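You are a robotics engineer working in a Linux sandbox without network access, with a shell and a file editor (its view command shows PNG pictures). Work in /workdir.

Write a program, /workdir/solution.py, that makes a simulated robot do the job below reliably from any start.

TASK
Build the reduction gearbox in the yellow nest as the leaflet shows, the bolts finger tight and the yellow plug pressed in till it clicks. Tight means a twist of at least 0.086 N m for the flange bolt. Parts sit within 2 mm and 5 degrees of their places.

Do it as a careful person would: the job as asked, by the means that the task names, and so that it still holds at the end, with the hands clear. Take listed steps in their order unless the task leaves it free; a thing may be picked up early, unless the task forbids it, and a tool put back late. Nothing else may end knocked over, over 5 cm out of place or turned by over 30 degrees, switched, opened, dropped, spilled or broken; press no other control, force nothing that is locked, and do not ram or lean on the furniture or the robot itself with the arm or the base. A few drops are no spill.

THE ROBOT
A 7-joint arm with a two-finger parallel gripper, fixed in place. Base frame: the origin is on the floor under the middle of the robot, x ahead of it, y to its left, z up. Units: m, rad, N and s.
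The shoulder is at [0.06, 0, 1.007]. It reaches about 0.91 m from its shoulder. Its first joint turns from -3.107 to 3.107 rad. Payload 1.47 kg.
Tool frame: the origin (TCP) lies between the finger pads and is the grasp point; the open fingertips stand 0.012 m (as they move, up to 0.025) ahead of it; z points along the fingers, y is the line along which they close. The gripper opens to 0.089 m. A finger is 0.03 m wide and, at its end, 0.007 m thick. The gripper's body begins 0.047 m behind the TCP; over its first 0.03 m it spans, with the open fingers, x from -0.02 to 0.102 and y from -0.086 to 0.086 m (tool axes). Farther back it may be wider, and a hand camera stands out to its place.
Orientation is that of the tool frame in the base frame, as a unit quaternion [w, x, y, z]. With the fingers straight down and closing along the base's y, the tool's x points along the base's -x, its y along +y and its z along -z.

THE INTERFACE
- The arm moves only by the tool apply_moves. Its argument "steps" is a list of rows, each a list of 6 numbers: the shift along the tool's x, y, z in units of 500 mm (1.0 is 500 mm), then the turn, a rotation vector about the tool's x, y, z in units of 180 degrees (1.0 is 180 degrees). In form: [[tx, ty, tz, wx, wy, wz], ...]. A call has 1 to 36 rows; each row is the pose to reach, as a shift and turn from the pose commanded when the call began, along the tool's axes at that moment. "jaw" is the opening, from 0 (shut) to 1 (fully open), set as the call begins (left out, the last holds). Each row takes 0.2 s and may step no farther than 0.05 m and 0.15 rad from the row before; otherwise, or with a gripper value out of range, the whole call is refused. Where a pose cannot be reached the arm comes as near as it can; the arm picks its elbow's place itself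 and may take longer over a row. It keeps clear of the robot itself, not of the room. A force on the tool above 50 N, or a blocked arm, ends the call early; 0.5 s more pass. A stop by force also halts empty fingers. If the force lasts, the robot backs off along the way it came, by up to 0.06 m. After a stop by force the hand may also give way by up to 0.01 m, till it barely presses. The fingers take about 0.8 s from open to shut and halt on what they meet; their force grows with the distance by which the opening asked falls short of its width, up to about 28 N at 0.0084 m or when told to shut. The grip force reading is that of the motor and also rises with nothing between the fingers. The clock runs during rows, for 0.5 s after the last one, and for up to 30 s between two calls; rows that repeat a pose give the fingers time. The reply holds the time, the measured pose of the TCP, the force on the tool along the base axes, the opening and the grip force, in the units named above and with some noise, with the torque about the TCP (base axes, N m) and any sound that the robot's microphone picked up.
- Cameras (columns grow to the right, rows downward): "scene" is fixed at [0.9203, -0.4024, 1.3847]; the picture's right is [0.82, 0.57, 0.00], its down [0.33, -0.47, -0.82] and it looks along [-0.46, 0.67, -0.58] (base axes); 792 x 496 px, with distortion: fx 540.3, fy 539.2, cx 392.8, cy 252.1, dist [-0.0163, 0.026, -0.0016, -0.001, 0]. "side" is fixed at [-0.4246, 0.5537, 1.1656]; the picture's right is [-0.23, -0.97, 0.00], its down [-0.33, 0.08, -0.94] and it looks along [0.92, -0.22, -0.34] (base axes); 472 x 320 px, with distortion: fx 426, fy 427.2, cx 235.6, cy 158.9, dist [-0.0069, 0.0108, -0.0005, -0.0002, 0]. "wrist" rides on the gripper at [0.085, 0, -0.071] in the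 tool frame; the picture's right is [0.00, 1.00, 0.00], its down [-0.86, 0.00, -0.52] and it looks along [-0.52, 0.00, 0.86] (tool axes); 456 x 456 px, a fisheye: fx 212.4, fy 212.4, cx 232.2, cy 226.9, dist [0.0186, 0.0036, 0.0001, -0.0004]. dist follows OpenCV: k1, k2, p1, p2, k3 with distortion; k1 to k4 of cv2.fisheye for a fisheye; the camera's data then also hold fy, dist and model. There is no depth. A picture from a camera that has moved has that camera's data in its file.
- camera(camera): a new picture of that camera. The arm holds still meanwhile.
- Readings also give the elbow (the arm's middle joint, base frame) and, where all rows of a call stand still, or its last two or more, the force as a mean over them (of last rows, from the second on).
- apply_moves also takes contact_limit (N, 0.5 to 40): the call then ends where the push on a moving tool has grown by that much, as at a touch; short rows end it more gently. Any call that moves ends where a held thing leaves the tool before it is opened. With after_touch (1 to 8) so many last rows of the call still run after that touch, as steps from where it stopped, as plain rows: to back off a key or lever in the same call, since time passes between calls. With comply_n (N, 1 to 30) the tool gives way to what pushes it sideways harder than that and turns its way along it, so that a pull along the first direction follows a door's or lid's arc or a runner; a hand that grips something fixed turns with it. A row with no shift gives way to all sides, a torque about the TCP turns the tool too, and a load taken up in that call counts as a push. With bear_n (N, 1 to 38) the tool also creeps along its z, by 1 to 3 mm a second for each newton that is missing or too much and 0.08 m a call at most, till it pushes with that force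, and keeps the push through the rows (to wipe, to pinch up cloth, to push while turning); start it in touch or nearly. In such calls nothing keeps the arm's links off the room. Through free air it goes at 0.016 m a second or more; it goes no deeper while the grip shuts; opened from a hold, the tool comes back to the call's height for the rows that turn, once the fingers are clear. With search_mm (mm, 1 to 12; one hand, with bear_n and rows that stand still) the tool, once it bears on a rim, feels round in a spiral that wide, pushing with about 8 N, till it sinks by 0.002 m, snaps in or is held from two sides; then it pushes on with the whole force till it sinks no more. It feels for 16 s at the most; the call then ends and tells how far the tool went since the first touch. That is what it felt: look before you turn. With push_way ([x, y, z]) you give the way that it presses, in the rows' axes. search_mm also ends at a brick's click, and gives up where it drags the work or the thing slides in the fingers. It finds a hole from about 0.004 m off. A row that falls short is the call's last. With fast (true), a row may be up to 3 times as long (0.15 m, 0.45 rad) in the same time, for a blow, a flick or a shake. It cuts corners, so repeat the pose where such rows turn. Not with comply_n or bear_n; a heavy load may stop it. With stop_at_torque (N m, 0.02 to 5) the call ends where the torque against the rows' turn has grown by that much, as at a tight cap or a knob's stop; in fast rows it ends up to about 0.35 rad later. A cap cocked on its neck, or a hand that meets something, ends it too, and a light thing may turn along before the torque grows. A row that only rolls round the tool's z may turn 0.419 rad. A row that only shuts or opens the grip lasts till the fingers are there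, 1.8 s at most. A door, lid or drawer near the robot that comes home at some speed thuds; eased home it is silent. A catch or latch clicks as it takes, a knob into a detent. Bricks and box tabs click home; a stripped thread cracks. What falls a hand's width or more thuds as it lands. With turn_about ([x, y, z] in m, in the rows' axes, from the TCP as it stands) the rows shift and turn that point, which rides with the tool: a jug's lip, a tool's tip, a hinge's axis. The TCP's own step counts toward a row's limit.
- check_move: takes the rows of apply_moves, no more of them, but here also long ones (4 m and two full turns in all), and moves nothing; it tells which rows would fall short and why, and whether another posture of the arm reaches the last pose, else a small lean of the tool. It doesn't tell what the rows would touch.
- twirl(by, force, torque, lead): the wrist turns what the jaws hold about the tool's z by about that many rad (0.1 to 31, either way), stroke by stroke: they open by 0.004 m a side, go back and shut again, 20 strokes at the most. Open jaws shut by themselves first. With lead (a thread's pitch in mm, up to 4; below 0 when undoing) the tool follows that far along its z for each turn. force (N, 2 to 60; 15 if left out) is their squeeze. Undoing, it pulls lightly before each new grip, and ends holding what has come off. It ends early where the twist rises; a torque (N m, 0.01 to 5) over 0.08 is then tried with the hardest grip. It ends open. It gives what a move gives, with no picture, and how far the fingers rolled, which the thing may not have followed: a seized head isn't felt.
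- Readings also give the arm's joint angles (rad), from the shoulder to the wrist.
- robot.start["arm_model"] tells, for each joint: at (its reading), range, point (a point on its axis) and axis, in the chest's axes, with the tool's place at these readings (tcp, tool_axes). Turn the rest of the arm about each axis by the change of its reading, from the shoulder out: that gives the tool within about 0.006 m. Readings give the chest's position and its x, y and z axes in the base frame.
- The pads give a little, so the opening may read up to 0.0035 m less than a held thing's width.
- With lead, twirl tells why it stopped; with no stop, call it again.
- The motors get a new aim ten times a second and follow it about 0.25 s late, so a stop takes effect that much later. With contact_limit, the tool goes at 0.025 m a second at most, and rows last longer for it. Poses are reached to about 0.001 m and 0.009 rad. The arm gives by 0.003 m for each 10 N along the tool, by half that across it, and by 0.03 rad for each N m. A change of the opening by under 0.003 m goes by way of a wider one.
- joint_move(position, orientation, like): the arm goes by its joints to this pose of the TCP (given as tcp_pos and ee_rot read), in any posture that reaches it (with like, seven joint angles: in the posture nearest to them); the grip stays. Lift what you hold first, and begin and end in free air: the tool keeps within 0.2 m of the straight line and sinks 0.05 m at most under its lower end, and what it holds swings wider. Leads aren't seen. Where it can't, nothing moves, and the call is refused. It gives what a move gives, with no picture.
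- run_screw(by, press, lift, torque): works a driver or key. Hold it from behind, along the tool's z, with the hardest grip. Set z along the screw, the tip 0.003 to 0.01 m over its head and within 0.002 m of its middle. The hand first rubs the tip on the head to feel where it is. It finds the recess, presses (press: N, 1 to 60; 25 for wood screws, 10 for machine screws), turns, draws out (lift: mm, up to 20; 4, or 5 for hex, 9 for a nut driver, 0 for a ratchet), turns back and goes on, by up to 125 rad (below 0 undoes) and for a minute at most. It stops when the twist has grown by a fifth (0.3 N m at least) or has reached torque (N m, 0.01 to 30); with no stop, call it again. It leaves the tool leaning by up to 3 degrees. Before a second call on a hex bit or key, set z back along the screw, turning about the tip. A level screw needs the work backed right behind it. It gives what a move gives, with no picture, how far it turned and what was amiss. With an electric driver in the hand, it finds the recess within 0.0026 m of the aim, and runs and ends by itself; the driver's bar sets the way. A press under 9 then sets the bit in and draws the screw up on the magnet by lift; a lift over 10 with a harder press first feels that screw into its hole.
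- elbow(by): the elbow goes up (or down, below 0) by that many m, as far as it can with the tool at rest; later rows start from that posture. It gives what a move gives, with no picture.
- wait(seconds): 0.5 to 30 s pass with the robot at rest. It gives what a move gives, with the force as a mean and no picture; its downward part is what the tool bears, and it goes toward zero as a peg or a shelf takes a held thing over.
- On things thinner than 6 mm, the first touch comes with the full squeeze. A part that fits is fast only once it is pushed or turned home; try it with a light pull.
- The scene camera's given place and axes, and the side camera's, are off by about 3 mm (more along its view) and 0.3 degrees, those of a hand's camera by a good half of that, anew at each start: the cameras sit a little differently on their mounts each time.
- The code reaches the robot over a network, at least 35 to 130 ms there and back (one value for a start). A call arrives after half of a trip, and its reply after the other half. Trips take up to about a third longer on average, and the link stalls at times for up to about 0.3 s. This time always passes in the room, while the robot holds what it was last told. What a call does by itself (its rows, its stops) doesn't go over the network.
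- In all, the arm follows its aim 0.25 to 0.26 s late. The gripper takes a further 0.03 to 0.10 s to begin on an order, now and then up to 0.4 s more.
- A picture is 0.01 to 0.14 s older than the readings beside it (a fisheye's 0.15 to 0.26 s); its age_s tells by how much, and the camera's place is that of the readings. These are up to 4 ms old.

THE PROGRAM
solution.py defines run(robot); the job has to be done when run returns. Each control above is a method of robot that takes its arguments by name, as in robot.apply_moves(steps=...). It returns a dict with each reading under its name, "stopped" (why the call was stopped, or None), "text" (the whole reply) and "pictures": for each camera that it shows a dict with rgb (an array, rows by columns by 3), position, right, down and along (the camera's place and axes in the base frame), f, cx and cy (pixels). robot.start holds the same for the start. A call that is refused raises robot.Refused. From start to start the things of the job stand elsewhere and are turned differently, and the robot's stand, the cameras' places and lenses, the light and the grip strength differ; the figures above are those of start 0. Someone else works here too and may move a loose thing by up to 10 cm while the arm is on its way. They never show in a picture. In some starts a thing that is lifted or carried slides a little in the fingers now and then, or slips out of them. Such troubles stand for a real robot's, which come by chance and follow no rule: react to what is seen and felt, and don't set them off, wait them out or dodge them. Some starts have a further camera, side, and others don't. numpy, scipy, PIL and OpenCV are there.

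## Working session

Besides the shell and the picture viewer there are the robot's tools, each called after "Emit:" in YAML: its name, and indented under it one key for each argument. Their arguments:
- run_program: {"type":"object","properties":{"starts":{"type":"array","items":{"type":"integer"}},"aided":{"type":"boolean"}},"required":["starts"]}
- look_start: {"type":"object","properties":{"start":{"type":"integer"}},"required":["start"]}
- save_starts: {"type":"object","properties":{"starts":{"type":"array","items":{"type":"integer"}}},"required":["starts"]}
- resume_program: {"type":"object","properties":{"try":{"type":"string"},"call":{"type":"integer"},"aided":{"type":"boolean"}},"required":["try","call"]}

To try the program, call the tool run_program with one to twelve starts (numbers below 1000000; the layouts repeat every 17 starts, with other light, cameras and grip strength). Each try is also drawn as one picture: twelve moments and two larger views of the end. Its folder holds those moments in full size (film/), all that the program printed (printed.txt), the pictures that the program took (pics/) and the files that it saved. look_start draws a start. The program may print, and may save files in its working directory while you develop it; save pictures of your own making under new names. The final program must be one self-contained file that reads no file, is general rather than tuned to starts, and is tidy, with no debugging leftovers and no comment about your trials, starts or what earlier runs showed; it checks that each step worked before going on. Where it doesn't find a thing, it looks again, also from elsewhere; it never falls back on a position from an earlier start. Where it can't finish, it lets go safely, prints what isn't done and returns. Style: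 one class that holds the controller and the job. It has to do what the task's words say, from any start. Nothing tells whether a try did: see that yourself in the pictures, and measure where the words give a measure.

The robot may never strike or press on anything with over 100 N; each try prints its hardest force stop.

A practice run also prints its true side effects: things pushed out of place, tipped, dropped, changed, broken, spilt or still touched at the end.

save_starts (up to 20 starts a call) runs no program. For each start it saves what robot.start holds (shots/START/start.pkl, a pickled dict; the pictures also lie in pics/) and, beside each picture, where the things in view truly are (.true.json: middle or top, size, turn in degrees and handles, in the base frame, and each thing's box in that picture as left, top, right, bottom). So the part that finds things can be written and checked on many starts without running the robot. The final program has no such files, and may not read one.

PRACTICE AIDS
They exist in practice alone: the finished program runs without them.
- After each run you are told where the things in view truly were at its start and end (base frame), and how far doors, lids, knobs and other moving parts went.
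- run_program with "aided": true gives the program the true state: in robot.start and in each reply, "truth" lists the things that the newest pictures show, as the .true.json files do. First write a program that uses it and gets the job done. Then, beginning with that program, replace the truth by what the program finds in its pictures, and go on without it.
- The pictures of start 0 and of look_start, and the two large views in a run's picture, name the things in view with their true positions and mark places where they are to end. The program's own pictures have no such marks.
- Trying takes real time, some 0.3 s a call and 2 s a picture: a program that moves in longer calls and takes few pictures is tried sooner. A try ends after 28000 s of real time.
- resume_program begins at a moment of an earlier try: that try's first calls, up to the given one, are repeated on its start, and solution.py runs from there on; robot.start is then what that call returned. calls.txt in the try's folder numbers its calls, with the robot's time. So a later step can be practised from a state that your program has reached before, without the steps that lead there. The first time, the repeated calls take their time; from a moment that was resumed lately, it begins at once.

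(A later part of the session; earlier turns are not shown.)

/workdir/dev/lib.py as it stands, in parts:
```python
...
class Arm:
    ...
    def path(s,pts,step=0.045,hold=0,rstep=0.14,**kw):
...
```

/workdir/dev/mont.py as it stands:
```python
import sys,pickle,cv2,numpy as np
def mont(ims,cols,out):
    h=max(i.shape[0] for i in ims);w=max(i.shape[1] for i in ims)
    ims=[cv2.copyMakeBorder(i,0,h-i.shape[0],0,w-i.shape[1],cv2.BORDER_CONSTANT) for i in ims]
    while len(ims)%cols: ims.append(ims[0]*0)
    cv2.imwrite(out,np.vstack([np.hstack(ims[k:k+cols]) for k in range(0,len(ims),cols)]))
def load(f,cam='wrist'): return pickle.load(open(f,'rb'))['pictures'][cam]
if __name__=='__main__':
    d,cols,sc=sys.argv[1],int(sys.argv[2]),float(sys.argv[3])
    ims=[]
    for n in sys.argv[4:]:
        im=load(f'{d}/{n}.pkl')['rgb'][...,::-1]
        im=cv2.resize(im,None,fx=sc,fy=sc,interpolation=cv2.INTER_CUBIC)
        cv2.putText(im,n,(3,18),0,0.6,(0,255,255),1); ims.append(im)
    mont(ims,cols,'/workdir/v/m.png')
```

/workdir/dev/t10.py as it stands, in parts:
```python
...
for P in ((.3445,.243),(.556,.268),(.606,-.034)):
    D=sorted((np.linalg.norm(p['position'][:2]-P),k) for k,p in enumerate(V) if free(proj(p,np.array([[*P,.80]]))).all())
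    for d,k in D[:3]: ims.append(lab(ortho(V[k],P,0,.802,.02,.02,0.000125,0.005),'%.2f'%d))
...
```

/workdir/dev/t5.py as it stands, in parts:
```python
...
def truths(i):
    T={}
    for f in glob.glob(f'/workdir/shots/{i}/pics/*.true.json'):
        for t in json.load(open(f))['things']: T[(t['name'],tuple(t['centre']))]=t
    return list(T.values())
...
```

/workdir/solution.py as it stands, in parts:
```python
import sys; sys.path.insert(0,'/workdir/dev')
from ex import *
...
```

View /workdir/v/m.png

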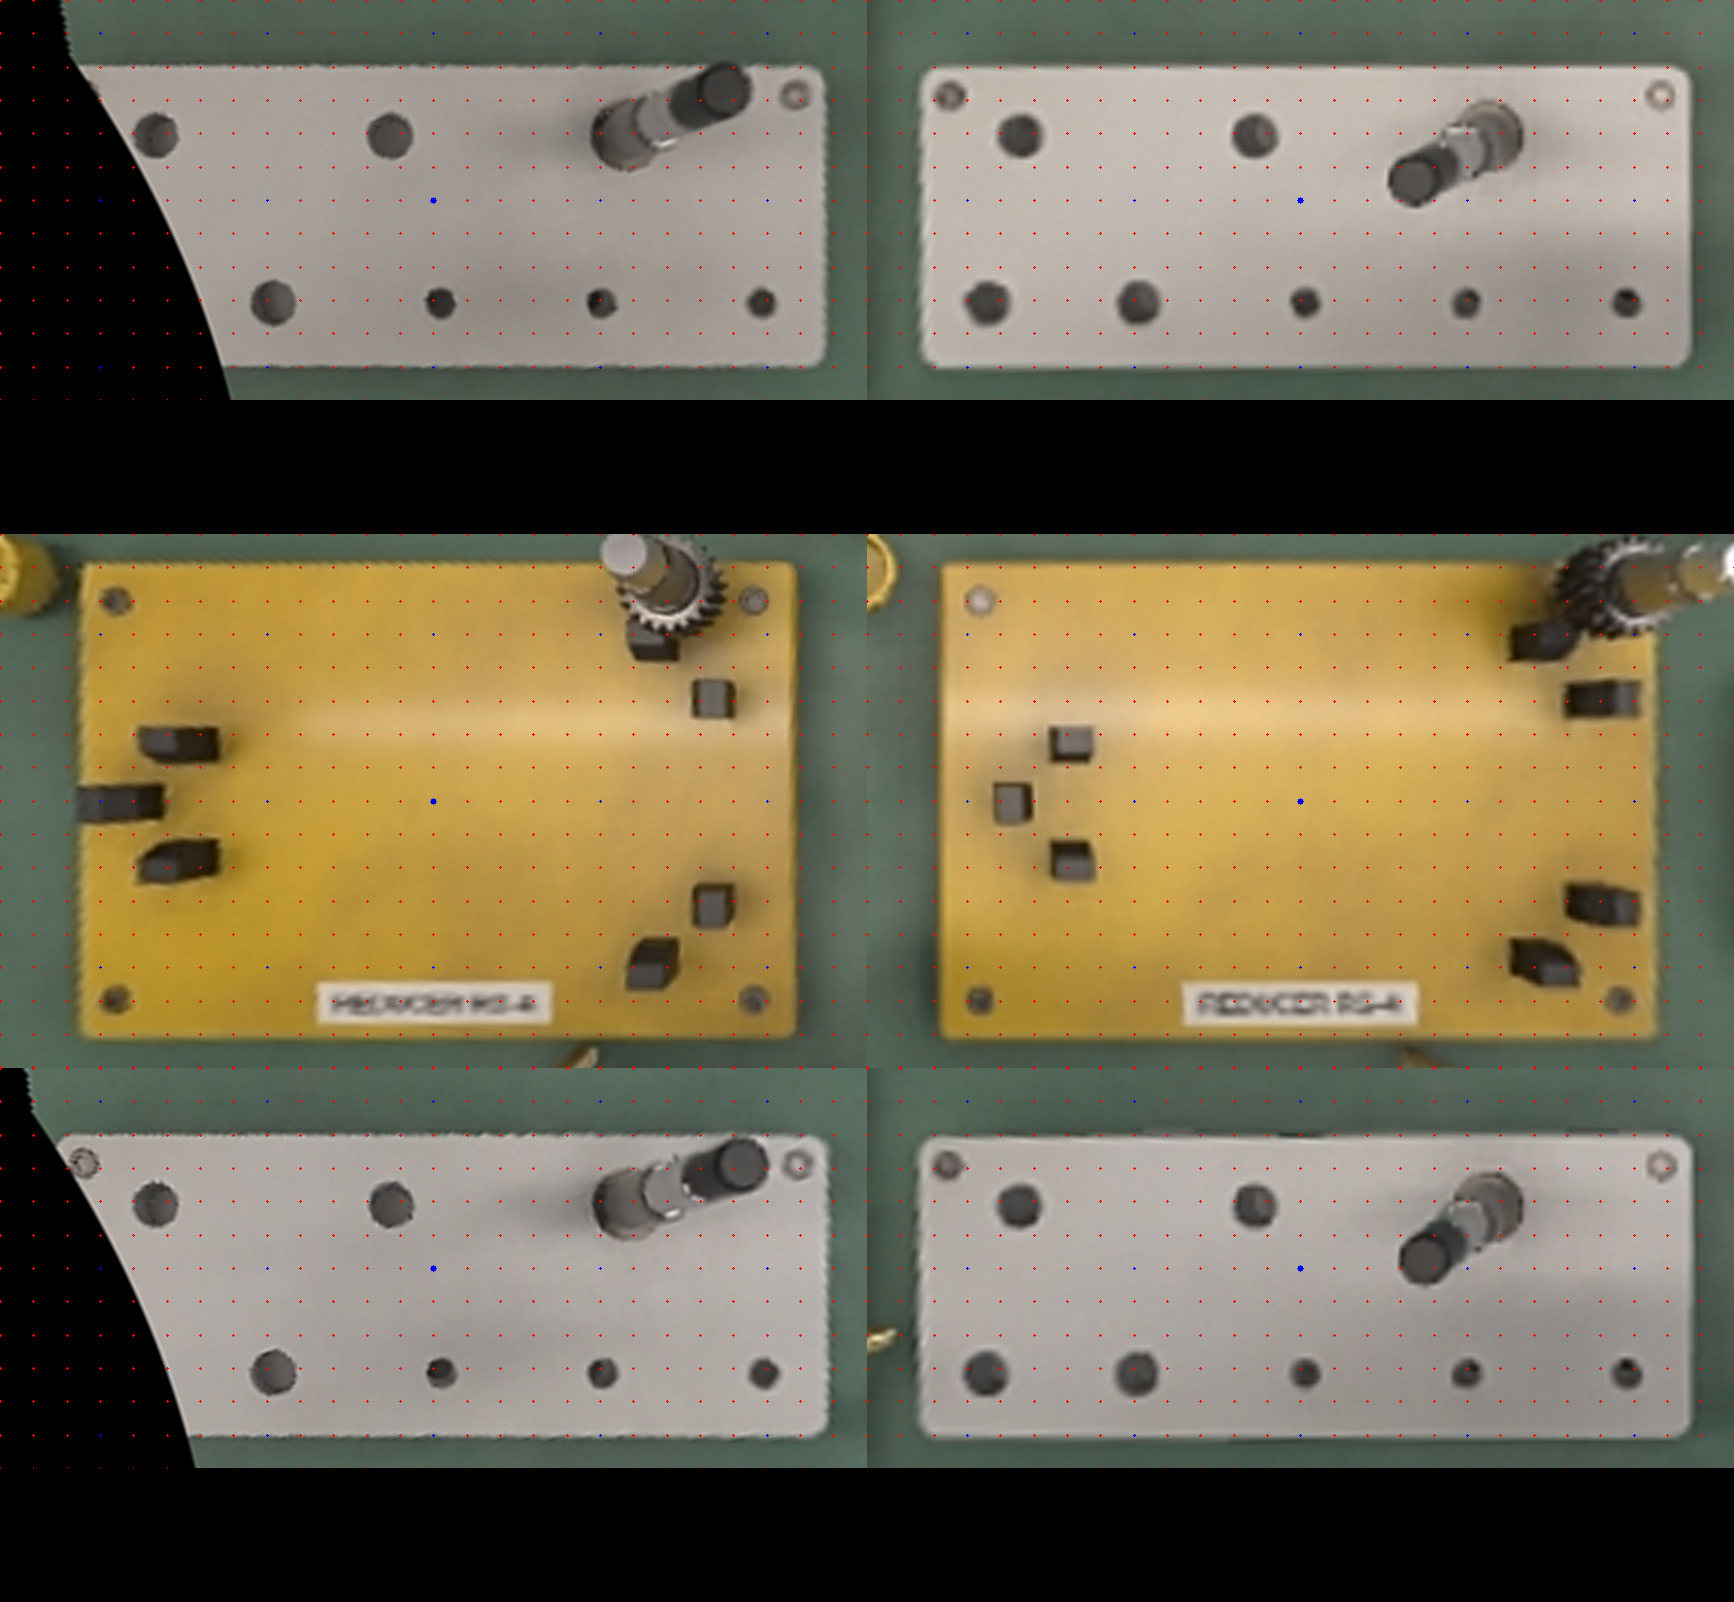

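```bash
cd /workdir; cat > src/a_base.py <<'E'
"""Builds the reduction gearbox in the yellow nest.

Lengths are millimetres and poses are 4x4 matrices. Most of the work is done in
the bench frame: its origin is on the table under the middle of the nest, x runs
along the table to the right, y away from the robot and z up.
"""
from types import SimpleNamespace

import cv2
import numpy as np
from scipy.optimize import least_squares
from scipy.spatial.transform import Rotation

UP = np.array([0.0, 0.0, 1.0])

# ------------------------------------------------------------------ the bench

TABLE_HEIGHT = 730.0                      # nominal; refined by sight and touch
NEST_TOP, PLATE_TOP = 12.0, 20.0
TABLE = (-445, -210, 455, 340)            # rectangles: left, front, right, back
NEST = (-107, -71, 107, 71)
PLATE = (147, -50, 377, 40)
LABEL = (-36, -67, 36, -53)
LEAFLET = (-212, 136, 212, 340)
LEAFLET_SLOPE, LEAFLET_TOP = 1.73, 265.0
POSTS = [(-86.5, 0), (-70, 16), (-70, -16), (68, 46), (68, -46), (85, 30), (85, -30)]
POST_TOP = 29.0
# Screws and holes that serve as calibration marks: x, y, z, radius.
MARKS = np.array(
    [(x, y, NEST_TOP, 4.0) for x in (-96, 96) for y in (-60, 60)]
    + [(x, y, PLATE_TOP, 6.5) for x, y in ((177, 20), (247, 20), (167, -30), (212, -30))]
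    + [(x, -30, PLATE_TOP, 4.3) for x in (262, 310, 358)])

# ------------------------------------------------------------------- geometry


def pose(position=(0, 0, 0), rotvec=(0, 0, 0)):
    """The pose with this position and rotation vector."""
    matrix = np.eye(4)
    matrix[:3, :3] = cv2.Rodrigues(np.array(rotvec, float))[0]
    matrix[:3, 3] = position
    return matrix


def turned(position, yaw):
    return pose(position, (0, 0, yaw))


def raised(matrix, height):
    return pose((0, 0, height)) @ matrix


def apply(matrix, points):
    return points @ matrix[:3, :3].T + matrix[:3, 3]


def inverse(matrix):
    return np.linalg.inv(matrix)


def rotvec_of(matrix):
    return Rotation.from_matrix(matrix[:3, :3]).as_rotvec()


def wrap(angle):
    return (angle + np.pi) % (2 * np.pi) - np.pi


def bearing_of(vector):
    return np.arctan2(vector[1], vector[0])


def ring(count):
    """Unit vectors round the z axis."""
    angle = (np.arange(count) + 0.5) * 2 * np.pi / count
    return np.stack([np.cos(angle), np.sin(angle), 0 * angle], 1)


def inside(rectangle, x, y, margin=0.0):
    left, front, right, back = rectangle
    return (x > left - margin) & (x < right + margin) & (y > front - margin) & (y < back + margin)


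def support_height(x, y):
    return NEST_TOP * inside(NEST, x, y) + PLATE_TOP * inside(PLATE, x, y)


# ------------------------------------------------------------------- the hand

OPEN = 89.0
PAD = 16.0                                # half the width of a finger
CAMERA_MOUNT = pose((85, 0, -70.6), (0, -0.5433, 0)) @ turned((0, 0, 0), np.pi / 2)


def fingertip(width):
    """How far the fingertips stand ahead of the TCP at this opening."""
    return np.sqrt(55.0 ** 2 - (35.465 - (OPEN - width) / 2) ** 2) - 30.04


def finger_boxes(width):
    """One finger with its linkage, as boxes x0, x1, y0, y1, z0, z1 in the tool frame."""
    y, z = width / 2, fingertip(width)
    return [(-PAD, PAD, y, y + 7.5, z - 41, z), (-9, 9, y, y + 14.5, z - 45, z - 8),
            (-14, 14, max(y - 2, 0), y + 18, -50, z - 41), (-13, 13, y + 6, y + 31, -60, z - 51),
            (-8, 8, y + 6, y + 42, -70, z - 58), (-8, 8, y + 6, y + 51, -80, z - 65)]


# The hand's body, its camera and the wrist (the halves with y > 0).
BODY_BOXES = [(-24, 31, 0, 52, -75, -47), (-38, 38, 0, 53, -170, -75), (-59, -38, 0, 18, -120, -81),
              (74, 111, 0, 15, -101, -66), (38, 74, 0, 7, -128, -92), (-50, 50, 0, 55, -290, -170)]

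# ------------------------------------------------------------------- pictures


def distort(lens, x, y, z):
    """Pixel coordinates of points given in a camera's own frame."""
    k = [float(value) for value in lens["dist"]]
    if lens["model"] == "fisheye":
        radius = np.sqrt(x * x + y * y) + 1e-6
        angle = np.arctan2(radius, z)
        square = angle * angle
        scale = angle * (1 + square * (k[0] + square * (k[1] + square * (k[2] + square * k[3])))) / radius
    else:
        square = (x * x + y * y) / (z * z)
        scale = (1 + square * (k[0] + square * k[1])) / z
    return x * scale * lens["f"] + lens["cx"], y * scale * lens["fy"] + lens["cy"]


def project(view, points):
    local = (np.asarray(points, np.float32) - view.pose[:3, 3].astype(np.float32)) \
        @ view.pose[:3, :3].astype(np.float32)
    return distort(view.lens, local[..., 0], local[..., 1], local[..., 2])


def sample(image, pixels):
    """The image at these pixel coordinates, zero outside it."""
    u, v = (np.asarray(p, np.float32) for p in pixels)
    values = cv2.remap(image, u.reshape(-1, u.shape[-1]), v.reshape(-1, u.shape[-1]), cv2.INTER_LINEAR)
    return values.reshape(u.shape + image.shape[2:])


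def fisheye_rays(lens):
    """The direction of each pixel in the camera's frame."""
    rows, columns = lens["rgb"].shape[:2]
    x, y = np.meshgrid((np.arange(columns) - lens["cx"]) / lens["f"], (np.arange(rows) - lens["cy"]) / lens["fy"])
    radius = np.hypot(x, y) + 1e-9
    angles = np.linspace(0, 1.7, 400)
    radii = (distort(lens, np.sin(angles), 0 * angles, np.cos(angles))[0] - lens["cx"]) / lens["f"]
    angle = np.interp(radius, radii, angles)
    return np.dstack([x / radius * np.sin(angle), y / radius * np.sin(angle), np.cos(angle)]).astype(np.float32)


def unobstructed(lens, mount, width):
    """Mask of the wrist picture without its dark corners and the hand."""
    rows, columns = lens["rgb"].shape[:2]
    mask = np.zeros((rows, columns), np.uint8)
    cv2.circle(mask, (round(lens["cx"]), round(lens["cy"])), round(1.05 * lens["f"]), 1, -1)
    camera = SimpleNamespace(lens=lens, pose=mount)
    for x0, x1, y0, y1, z0, z1 in finger_boxes(width) + BODY_BOXES[:1]:
        for side in (-1, 1):
            corners = [(x, side * y, z) for x in (x0, x1) for y in np.linspace(y0, y1, 3) for z in (z0, z1)]
            outline = cv2.convexHull(np.stack(project(camera, corners), 1))
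            cv2.fillConvexPoly(mask, np.round(outline).astype(np.int32), 0)
    mask[round(lens["cy"] + 0.6 * lens["f"]):] = 0
    return cv2.erode(mask, np.ones((5, 5)), borderValue=0)


def edge_field(rgb, mask):
    """Edges as (cos, sin) of twice their normal's angle, scaled to about 1 on their crest."""
    smooth = cv2.GaussianBlur(rgb.astype(np.float32), (0, 0), 0.6)
    dx, dy = cv2.Scharr(smooth, -1, 1, 0) / 32, cv2.Scharr(smooth, -1, 0, 1) / 32
    xx, yy, xy = (dx * dx).mean(2), (dy * dy).mean(2), (dx * dy).mean(2)
    strength = np.sqrt(xx + yy)
    scale = mask / ((strength + 1e-3) * (cv2.dilate(strength, np.ones((3, 3))) + 3.0))
    return np.dstack([(xx - yy) * scale, 2 * xy * scale, mask]).astype(np.float32)


def make_view(picture, tool, width, mount, rays):
    mask = unobstructed(picture, mount, width)
    return SimpleNamespace(lens=picture, tool=tool, pose=tool @ mount, rays=rays, mask=mask,
                           edges=edge_field(picture["rgb"], mask), cues=None)


def edge_normals(view, points, tangents):
    """What edge_field holds where the picture has an edge along these tangents."""
    (u0, v0), (u1, v1) = project(view, points - 0.5 * tangents), project(view, points + 0.5 * tangents)
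    angle = 2 * np.arctan2(u1 - u0, v0 - v1)
    return np.stack([np.cos(angle), np.sin(angle)], -1)


def edge_response(view, points, normals):
    return (sample(view.edges, project(view, points))[..., :2] * normals).sum(-1)


# ---------------------------------------------------------------- calibration


def find_nest(picture):
    """Rough pose of the bench frame in the base frame from one picture, or None."""
    step = 4.0
    x, y = np.meshgrid(np.arange(-900, 1000, step), np.arange(-950, 950, step))
    camera = SimpleNamespace(lens=picture, pose=np.eye(4))
    camera.pose[:3] = np.column_stack([picture[key] for key in ("right", "down", "along", "position")])
    camera.pose[:3, 3] *= 1000
    points = np.dstack([x, y, 0 * x + TABLE_HEIGHT + NEST_TOP])
    sight = points - camera.pose[:3, 3]
    ahead = sight @ camera.pose[:3, 2] > 0.45 * np.linalg.norm(sight, axis=2)
    red, green, blue = np.moveaxis(sample(picture["rgb"], project(camera, points)) * ahead[..., None] * 1.0, 2, 0)
    table = (green > 1.12 * red) & (green > 1.02 * blue) & (green > 30)
    yellow = ((red > 1.9 * blue) & (green > 1.6 * blue) & (red > 0.95 * green) & (red > 60)).astype(np.uint8)
    yellow = cv2.morphologyEx(yellow, cv2.MORPH_OPEN, np.ones((3, 3)))
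    best, best_misfit = None, 110.0
    for contour in cv2.findContours(yellow, cv2.RETR_EXTERNAL, cv2.CHAIN_APPROX_SIMPLE)[0]:
        (column, row), (length, depth), angle = cv2.minAreaRect(contour)
        if length < depth:
            length, depth, angle = depth, length, angle + 90
        border = cv2.drawContours(np.zeros_like(yellow), [contour], -1, 1, 15)
        cv2.drawContours(border, [contour], -1, 0, -1)
        misfit = abs(length * step - 2 * NEST[2]) + abs(depth * step - 2 * NEST[3]) \
            + 100 * (1 - table[border > 0].mean())
        if misfit < best_misfit:
            frame = turned((x[0, 0] + column * step, y[0, 0] + row * step, TABLE_HEIGHT), np.radians(angle))
            best = frame if frame[:2, 1] @ frame[:2, 3] > 0 else frame @ turned((0, 0, 0), np.pi)
            best_misfit = misfit
    return best


def circle_response(view, centre, radius, span, step):
    """How well a level circle shows on a grid of places round the centre; None if out of sight."""
    around = ring(20)
    points = centre + radius * around
    sight = view.pose[:3, 3] - centre
    if sample(view.edges, project(view, points))[:, 2].min() < 1 or np.linalg.norm(sight) > 1.6 * sight[2]:
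        return None
    shifts = np.arange(-span, span + 1e-6, step)
    grid = np.dstack([*np.meshgrid(shifts, shifts), np.zeros((len(shifts),) * 2)])
    normals = edge_normals(view, points, np.cross(UP, around))
    return grid, edge_response(view, points + grid[:, :, None], normals).mean(-1)


def match_marks(views):
    """The shift and turn of the bench frame, up to 3 cm and 6 degrees, that best meets the marks."""
    span, shifts = 54, np.arange(-30, 31)
    maps = np.zeros((len(MARKS), 2 * span + 1, 2 * span + 1), np.float32)
    for view in views:
        for index, mark in enumerate(MARKS):
            found = circle_response(view, mark[:3], mark[3], span, 1.0)
            if found is not None:
                maps[index] += cv2.GaussianBlur(cv2.dilate(found[1].clip(0) ** 2, np.ones((5, 5))), (0, 0), 1.5)
    x, y = np.meshgrid(shifts, shifts)
    trials = []
    for yaw in np.radians(np.arange(-6, 6.1, 0.5)):
        moved = apply(turned((0, 0, 0), yaw), MARKS[:, :3]) - MARKS[:, :3] + span
        total = sum(sample(grid, (x + dx, y + dy)) for grid, (dx, dy, _) in zip(maps, moved))
        peak = total.argmax()
        trials.append((total.flat[peak], x.flat[peak], y.flat[peak], yaw))
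    _, dx, dy, yaw = max(trials)
    return turned((dx, dy, 0), yaw)


def calibrate(views, mount):
    """Solves for the bench frame (within the views' frame) and the camera's mount.

    Returns both and the number of sightings of marks that agree with them.
    """
    frame, agreeing = match_marks(views), 0

    def cameras(x):
        return [SimpleNamespace(lens=view.lens, edges=view.edges, pose=view.tool @ mount @ pose(x[4:7], x[7:] / 200))
                for view in views]

    def marks(x):
        return apply(frame @ turned(x[:3], x[3] / 200), MARKS[:, :3])

    def residuals(x):
        seen, places = cameras(x), marks(x)
        errors = [np.array(project(seen[i], places[j]), float) - pixel for i, j, pixel in sightings]
        return np.concatenate(errors + [x[4:] / 20])

    x = np.zeros(10)
    for span, step in ((6.0, 0.4), (2.0, 0.15), (1.2, 0.1)):
        sightings = []
        for i, camera in enumerate(cameras(x)):
            for j, place in enumerate(marks(x)):
                found = circle_response(camera, place, MARKS[j, 3], span, step)
                if found is not None and found[1].max() > 0.45:
                    weight = (found[1] - 0.9 * found[1].max()).clip(0)
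                    shift = (found[0] * weight[..., None]).sum((0, 1)) / weight.sum()
                    sightings.append((i, j, np.array(project(camera, place + shift), float)))
        if len(sightings) < 8:
            return frame, mount, 0
        solution = least_squares(lambda d: residuals(x + d - 1), np.ones(10), loss="cauchy",
                                 f_scale=step * 2, diff_step=0.02)
        x = x + solution.x - 1
        agreeing = int((np.linalg.norm(solution.fun[:-6].reshape(-1, 2), axis=1) < 0.7).sum())
    return frame @ turned(x[:3], x[3] / 200), mount @ pose(x[4:7], x[7:] / 200), agreeing

E
cat > build.sh <<'E'
#!/bin/sh
# build.sh [dev]: joins the parts into solution.py
cd /workdir; cat src/[a-y]_*.py > dev/gb.py
if [ "$1" = dev ]; then cat dev/gb.py src/z_shim.py > solution.py; elif [ "$1" = final ]; then cp dev/gb.py solution.py; fi
E
chmod +x build.sh; ./build.sh
cat > dev/ds.py <<'E'
import sys,pickle,json,glob,time,os; sys.path.insert(0,'/workdir/dev')
from gb import *
from mont import mont
np.set_printoptions(suppress=True,precision=2,linewidth=170)
def truths(i):
    T={}
    for f in glob.glob(f'/workdir/shots/{i}/pics/*.true.json'):
        for t in json.load(open(f))['things']: T[(t['name'],tuple(t['centre']))]=t
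    return list(T.values())
def tool_of(tcp,q):
    M=np.eye(4); M[:3,:3]=Rotation.from_quat([*q[1:],q[0]]).as_matrix(); M[:3,3]=np.array(tcp)*1e3; return M
def survey(i,fresh=False):
    S=pickle.load(open(f'/workdir/data/survey{i}.pkl','rb'))['views']; rays=fisheye_rays(S[0]); f=f'/workdir/data/cal{i}.pkl'
    if fresh or not os.path.exists(f):
        F=find_nest(pickle.load(open(f'/workdir/shots/{i}/start.pkl','rb'))['pictures']['scene'])
        V=[make_view(p,inverse(F)@tool_of(p['tcp'],p['quat']),OPEN,CAMERA_MOUNT,rays) for p in S]
        t=time.time(); d,m,n=calibrate(V,CAMERA_MOUNT); F=F@d; e=inverse(CAMERA_MOUNT)@m
        print(i,'n',n,'shift',d[:3,3],'frame',F[:3,3],np.degrees(rotvec_of(F)[2]).round(2),'mount',e[:3,3],rotvec_of(e)*1e3,round(time.time()-t,1))
        pickle.dump((F,m),open(f,'wb'))
    F,m=pickle.load(open(f,'rb'))
    return F,m,[make_view(p,inverse(F)@tool_of(p['tcp'],p['quat']),OPEN,m,rays) for p in S]
def lab(im,s): cv2.putText(im,s,(3,16),0,0.5,(0,255,255),1); return im
def bgr(v): return np.ascontiguousarray(v.lens['rgb'][...,::-1])
if __name__=='__main__':
    print(CAMERA_MOUNT)
    for i in range(17): F,m,V=survey(i,True)
    im=bgr(V[5]); im[V[5].mask==0]//=2; im[V[5].mask==0,2]+=60
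    mont([im,cv2.cvtColor((np.hypot(V[5].edges[...,0],V[5].edges[...,1])*255).astype(np.uint8),cv2.COLOR_GRAY2BGR)],2,'v/m.png')
E
python dev/ds.py
```

```text
[[  0.    -0.86  -0.52  85.  ]
 [  1.     0.     0.     0.  ]
 [  0.    -0.52   0.86 -70.6 ]
 [  0.     0.     0.     1.  ]]
0 n 52 shift [0.14 4.12 1.39] frame [550.01 365.82 731.39] -45.16 mount [ 0.65  0.37 -1.47] [-0.01  1.08  1.29] 2.7
1 n 60 shift [ 5.65 -5.36  1.52] frame [373.21 401.21 731.52] -45.13 mount [ 1.47  0.71 -2.22] [-0.82  1.63 -2.39] 2.7
2 n 55 shift [7.89 3.46 1.26] frame [443.68 401.16 731.26] -45.14 mount [1.5  1.34 1.33] [-0.41  1.62  2.75] 2.7
3 n 58 shift [ 4.89 12.58  1.37] frame [408.3  507.22 731.37] -45.13 mount [-0.76  1.08 -3.11] [-1.6   2.7  -3.27] 2.5
4 n 55 shift [4.12 3.9  2.28] frame [302.18 401.02 732.28] -45.07 mount [2.96 0.68 0.78] [-0.4   2.12  1.4 ] 2.5
5 n 54 shift [2.9  2.99 1.86] frame [373.16 401.06 731.86] -45.16 mount [ 1.41 -0.4  -0.02] [-1.6   2.33 -0.03] 2.3
6 n 53 shift [-6.49  8.27  1.29] frame [373.26 330.43 731.29] -45.14 mount [1.05 2.14 3.15] [ 2.3  -0.36 -1.56] 2.5
7 n 57 shift [-10.85  20.55  -0.21] frame [443.85 401.2  729.79] -45.11 mount [-0.76 -0.72  3.66] [-3.42 -0.45 -1.06] 2.2
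8 n 55 shift [12.57 -1.21  2.29] frame [373.03 401.26 732.29] -45.12 mount [ 1.34  0.36 -0.5 ] [-5.3   0.9  -0.02] 2.3
9 n 53 shift [0.08 3.87 0.47] frame [497.87  69.92 730.47] -90.15 mount [0.15 0.3  0.  ] [-1.61  2.36  3.67] 2.4
10 n 55 shift [-4.3   7.34  1.58] frame [373.15 401.23 731.58] -45.11 mount [ 0.77 -1.68  1.12] [-6.12 -3.37  1.3 ] 2.3
11 n 58 shift [-9.96 -2.62  1.34] frame [497.38 169.96 731.34] -90.12 mount [-0.23  2.41 -0.68] [0.91 0.94 2.82] 2.4
12 n 55 shift [-5.63  1.14  1.38] frame [337.83 365.78 731.38] -45.17 mount [-1.36  0.95 -1.82] [1.32 1.97 3.92] 2.4
13 n 55 shift [-7.38 -2.34  0.73] frame [444.13 330.56 730.73] -45.13 mount [0.08 0.39 0.82] [-2.84  1.14  3.64] 2.3
14 n 51 shift [-9.89 12.35  0.48] frame [337.73 365.72 730.48] -45.1 mount [-0.26 -0.67  1.56] [ 1.23  4.44 -1.96] 2.4
15 n 55 shift [-9.25 -1.9   2.65] frame [302.11 401.2  732.65] -45.07 mount [-0.31  1.96  0.92] [-2.61  4.15 -0.59] 2.4
16 n 57 shift [ 1.05 18.58  0.87] frame [443.88 330.39 730.87] -45.15 mount [ 0.74  1.1  -2.9 ] [0.67 0.66 2.67] 2.3
```

View /workdir/v/m.png

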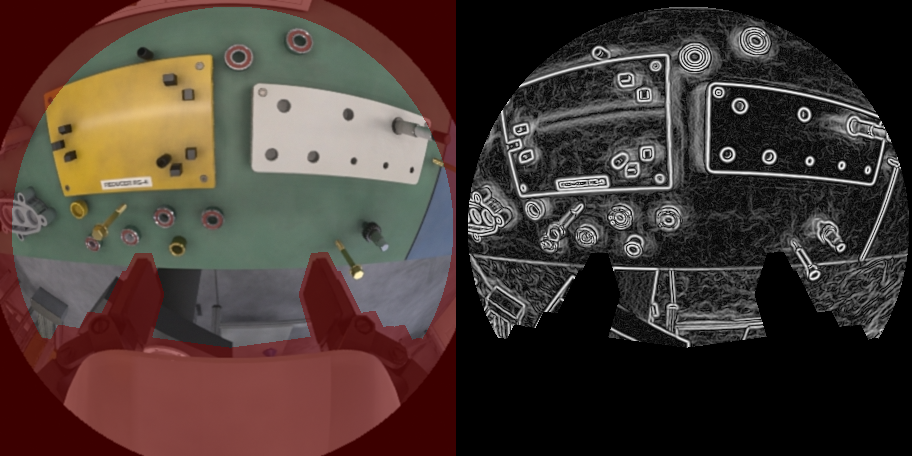

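```bash
cd /workdir; ls; ls src dev data | head -120; cat build.sh
```

```text
build.sh
data
dev
pics
runs
shots
solution.py
src
start0
tab.py
v
data:
cal0.pkl
cal1.pkl
cal10.pkl
cal11.pkl
cal12.pkl
cal13.pkl
cal14.pkl
cal15.pkl
cal16.pkl
cal2.pkl
cal3.pkl
cal4.pkl
cal5.pkl
cal6.pkl
cal7.pkl
cal8.pkl
cal9.pkl
survey0.pkl
survey1.pkl
survey10.pkl
survey11.pkl
survey12.pkl
survey13.pkl
survey14.pkl
survey15.pkl
survey16.pkl
survey2.pkl
survey3.pkl
survey4.pkl
survey5.pkl
survey6.pkl
survey7.pkl
survey8.pkl
survey9.pkl

dev:
__pycache__
crop.py
ds.py
ex.py
fit.py
gb.py
lib.py
mont.py
t1.py
t10.py
t11.py
t12.py
t13.py
t2.py
t3.py
t4.py
t5.py
t6.py
t7.py
t8.py
t9.py

src:
a_base.py
#!/bin/sh
# build.sh [dev]: joins the parts into solution.py
cd /workdir; cat src/[a-y]_*.py > dev/gb.py
if [ "$1" = dev ]; then cat dev/gb.py src/z_shim.py > solution.py; elif [ "$1" = final ]; then cp dev/gb.py solution.py; fi
```

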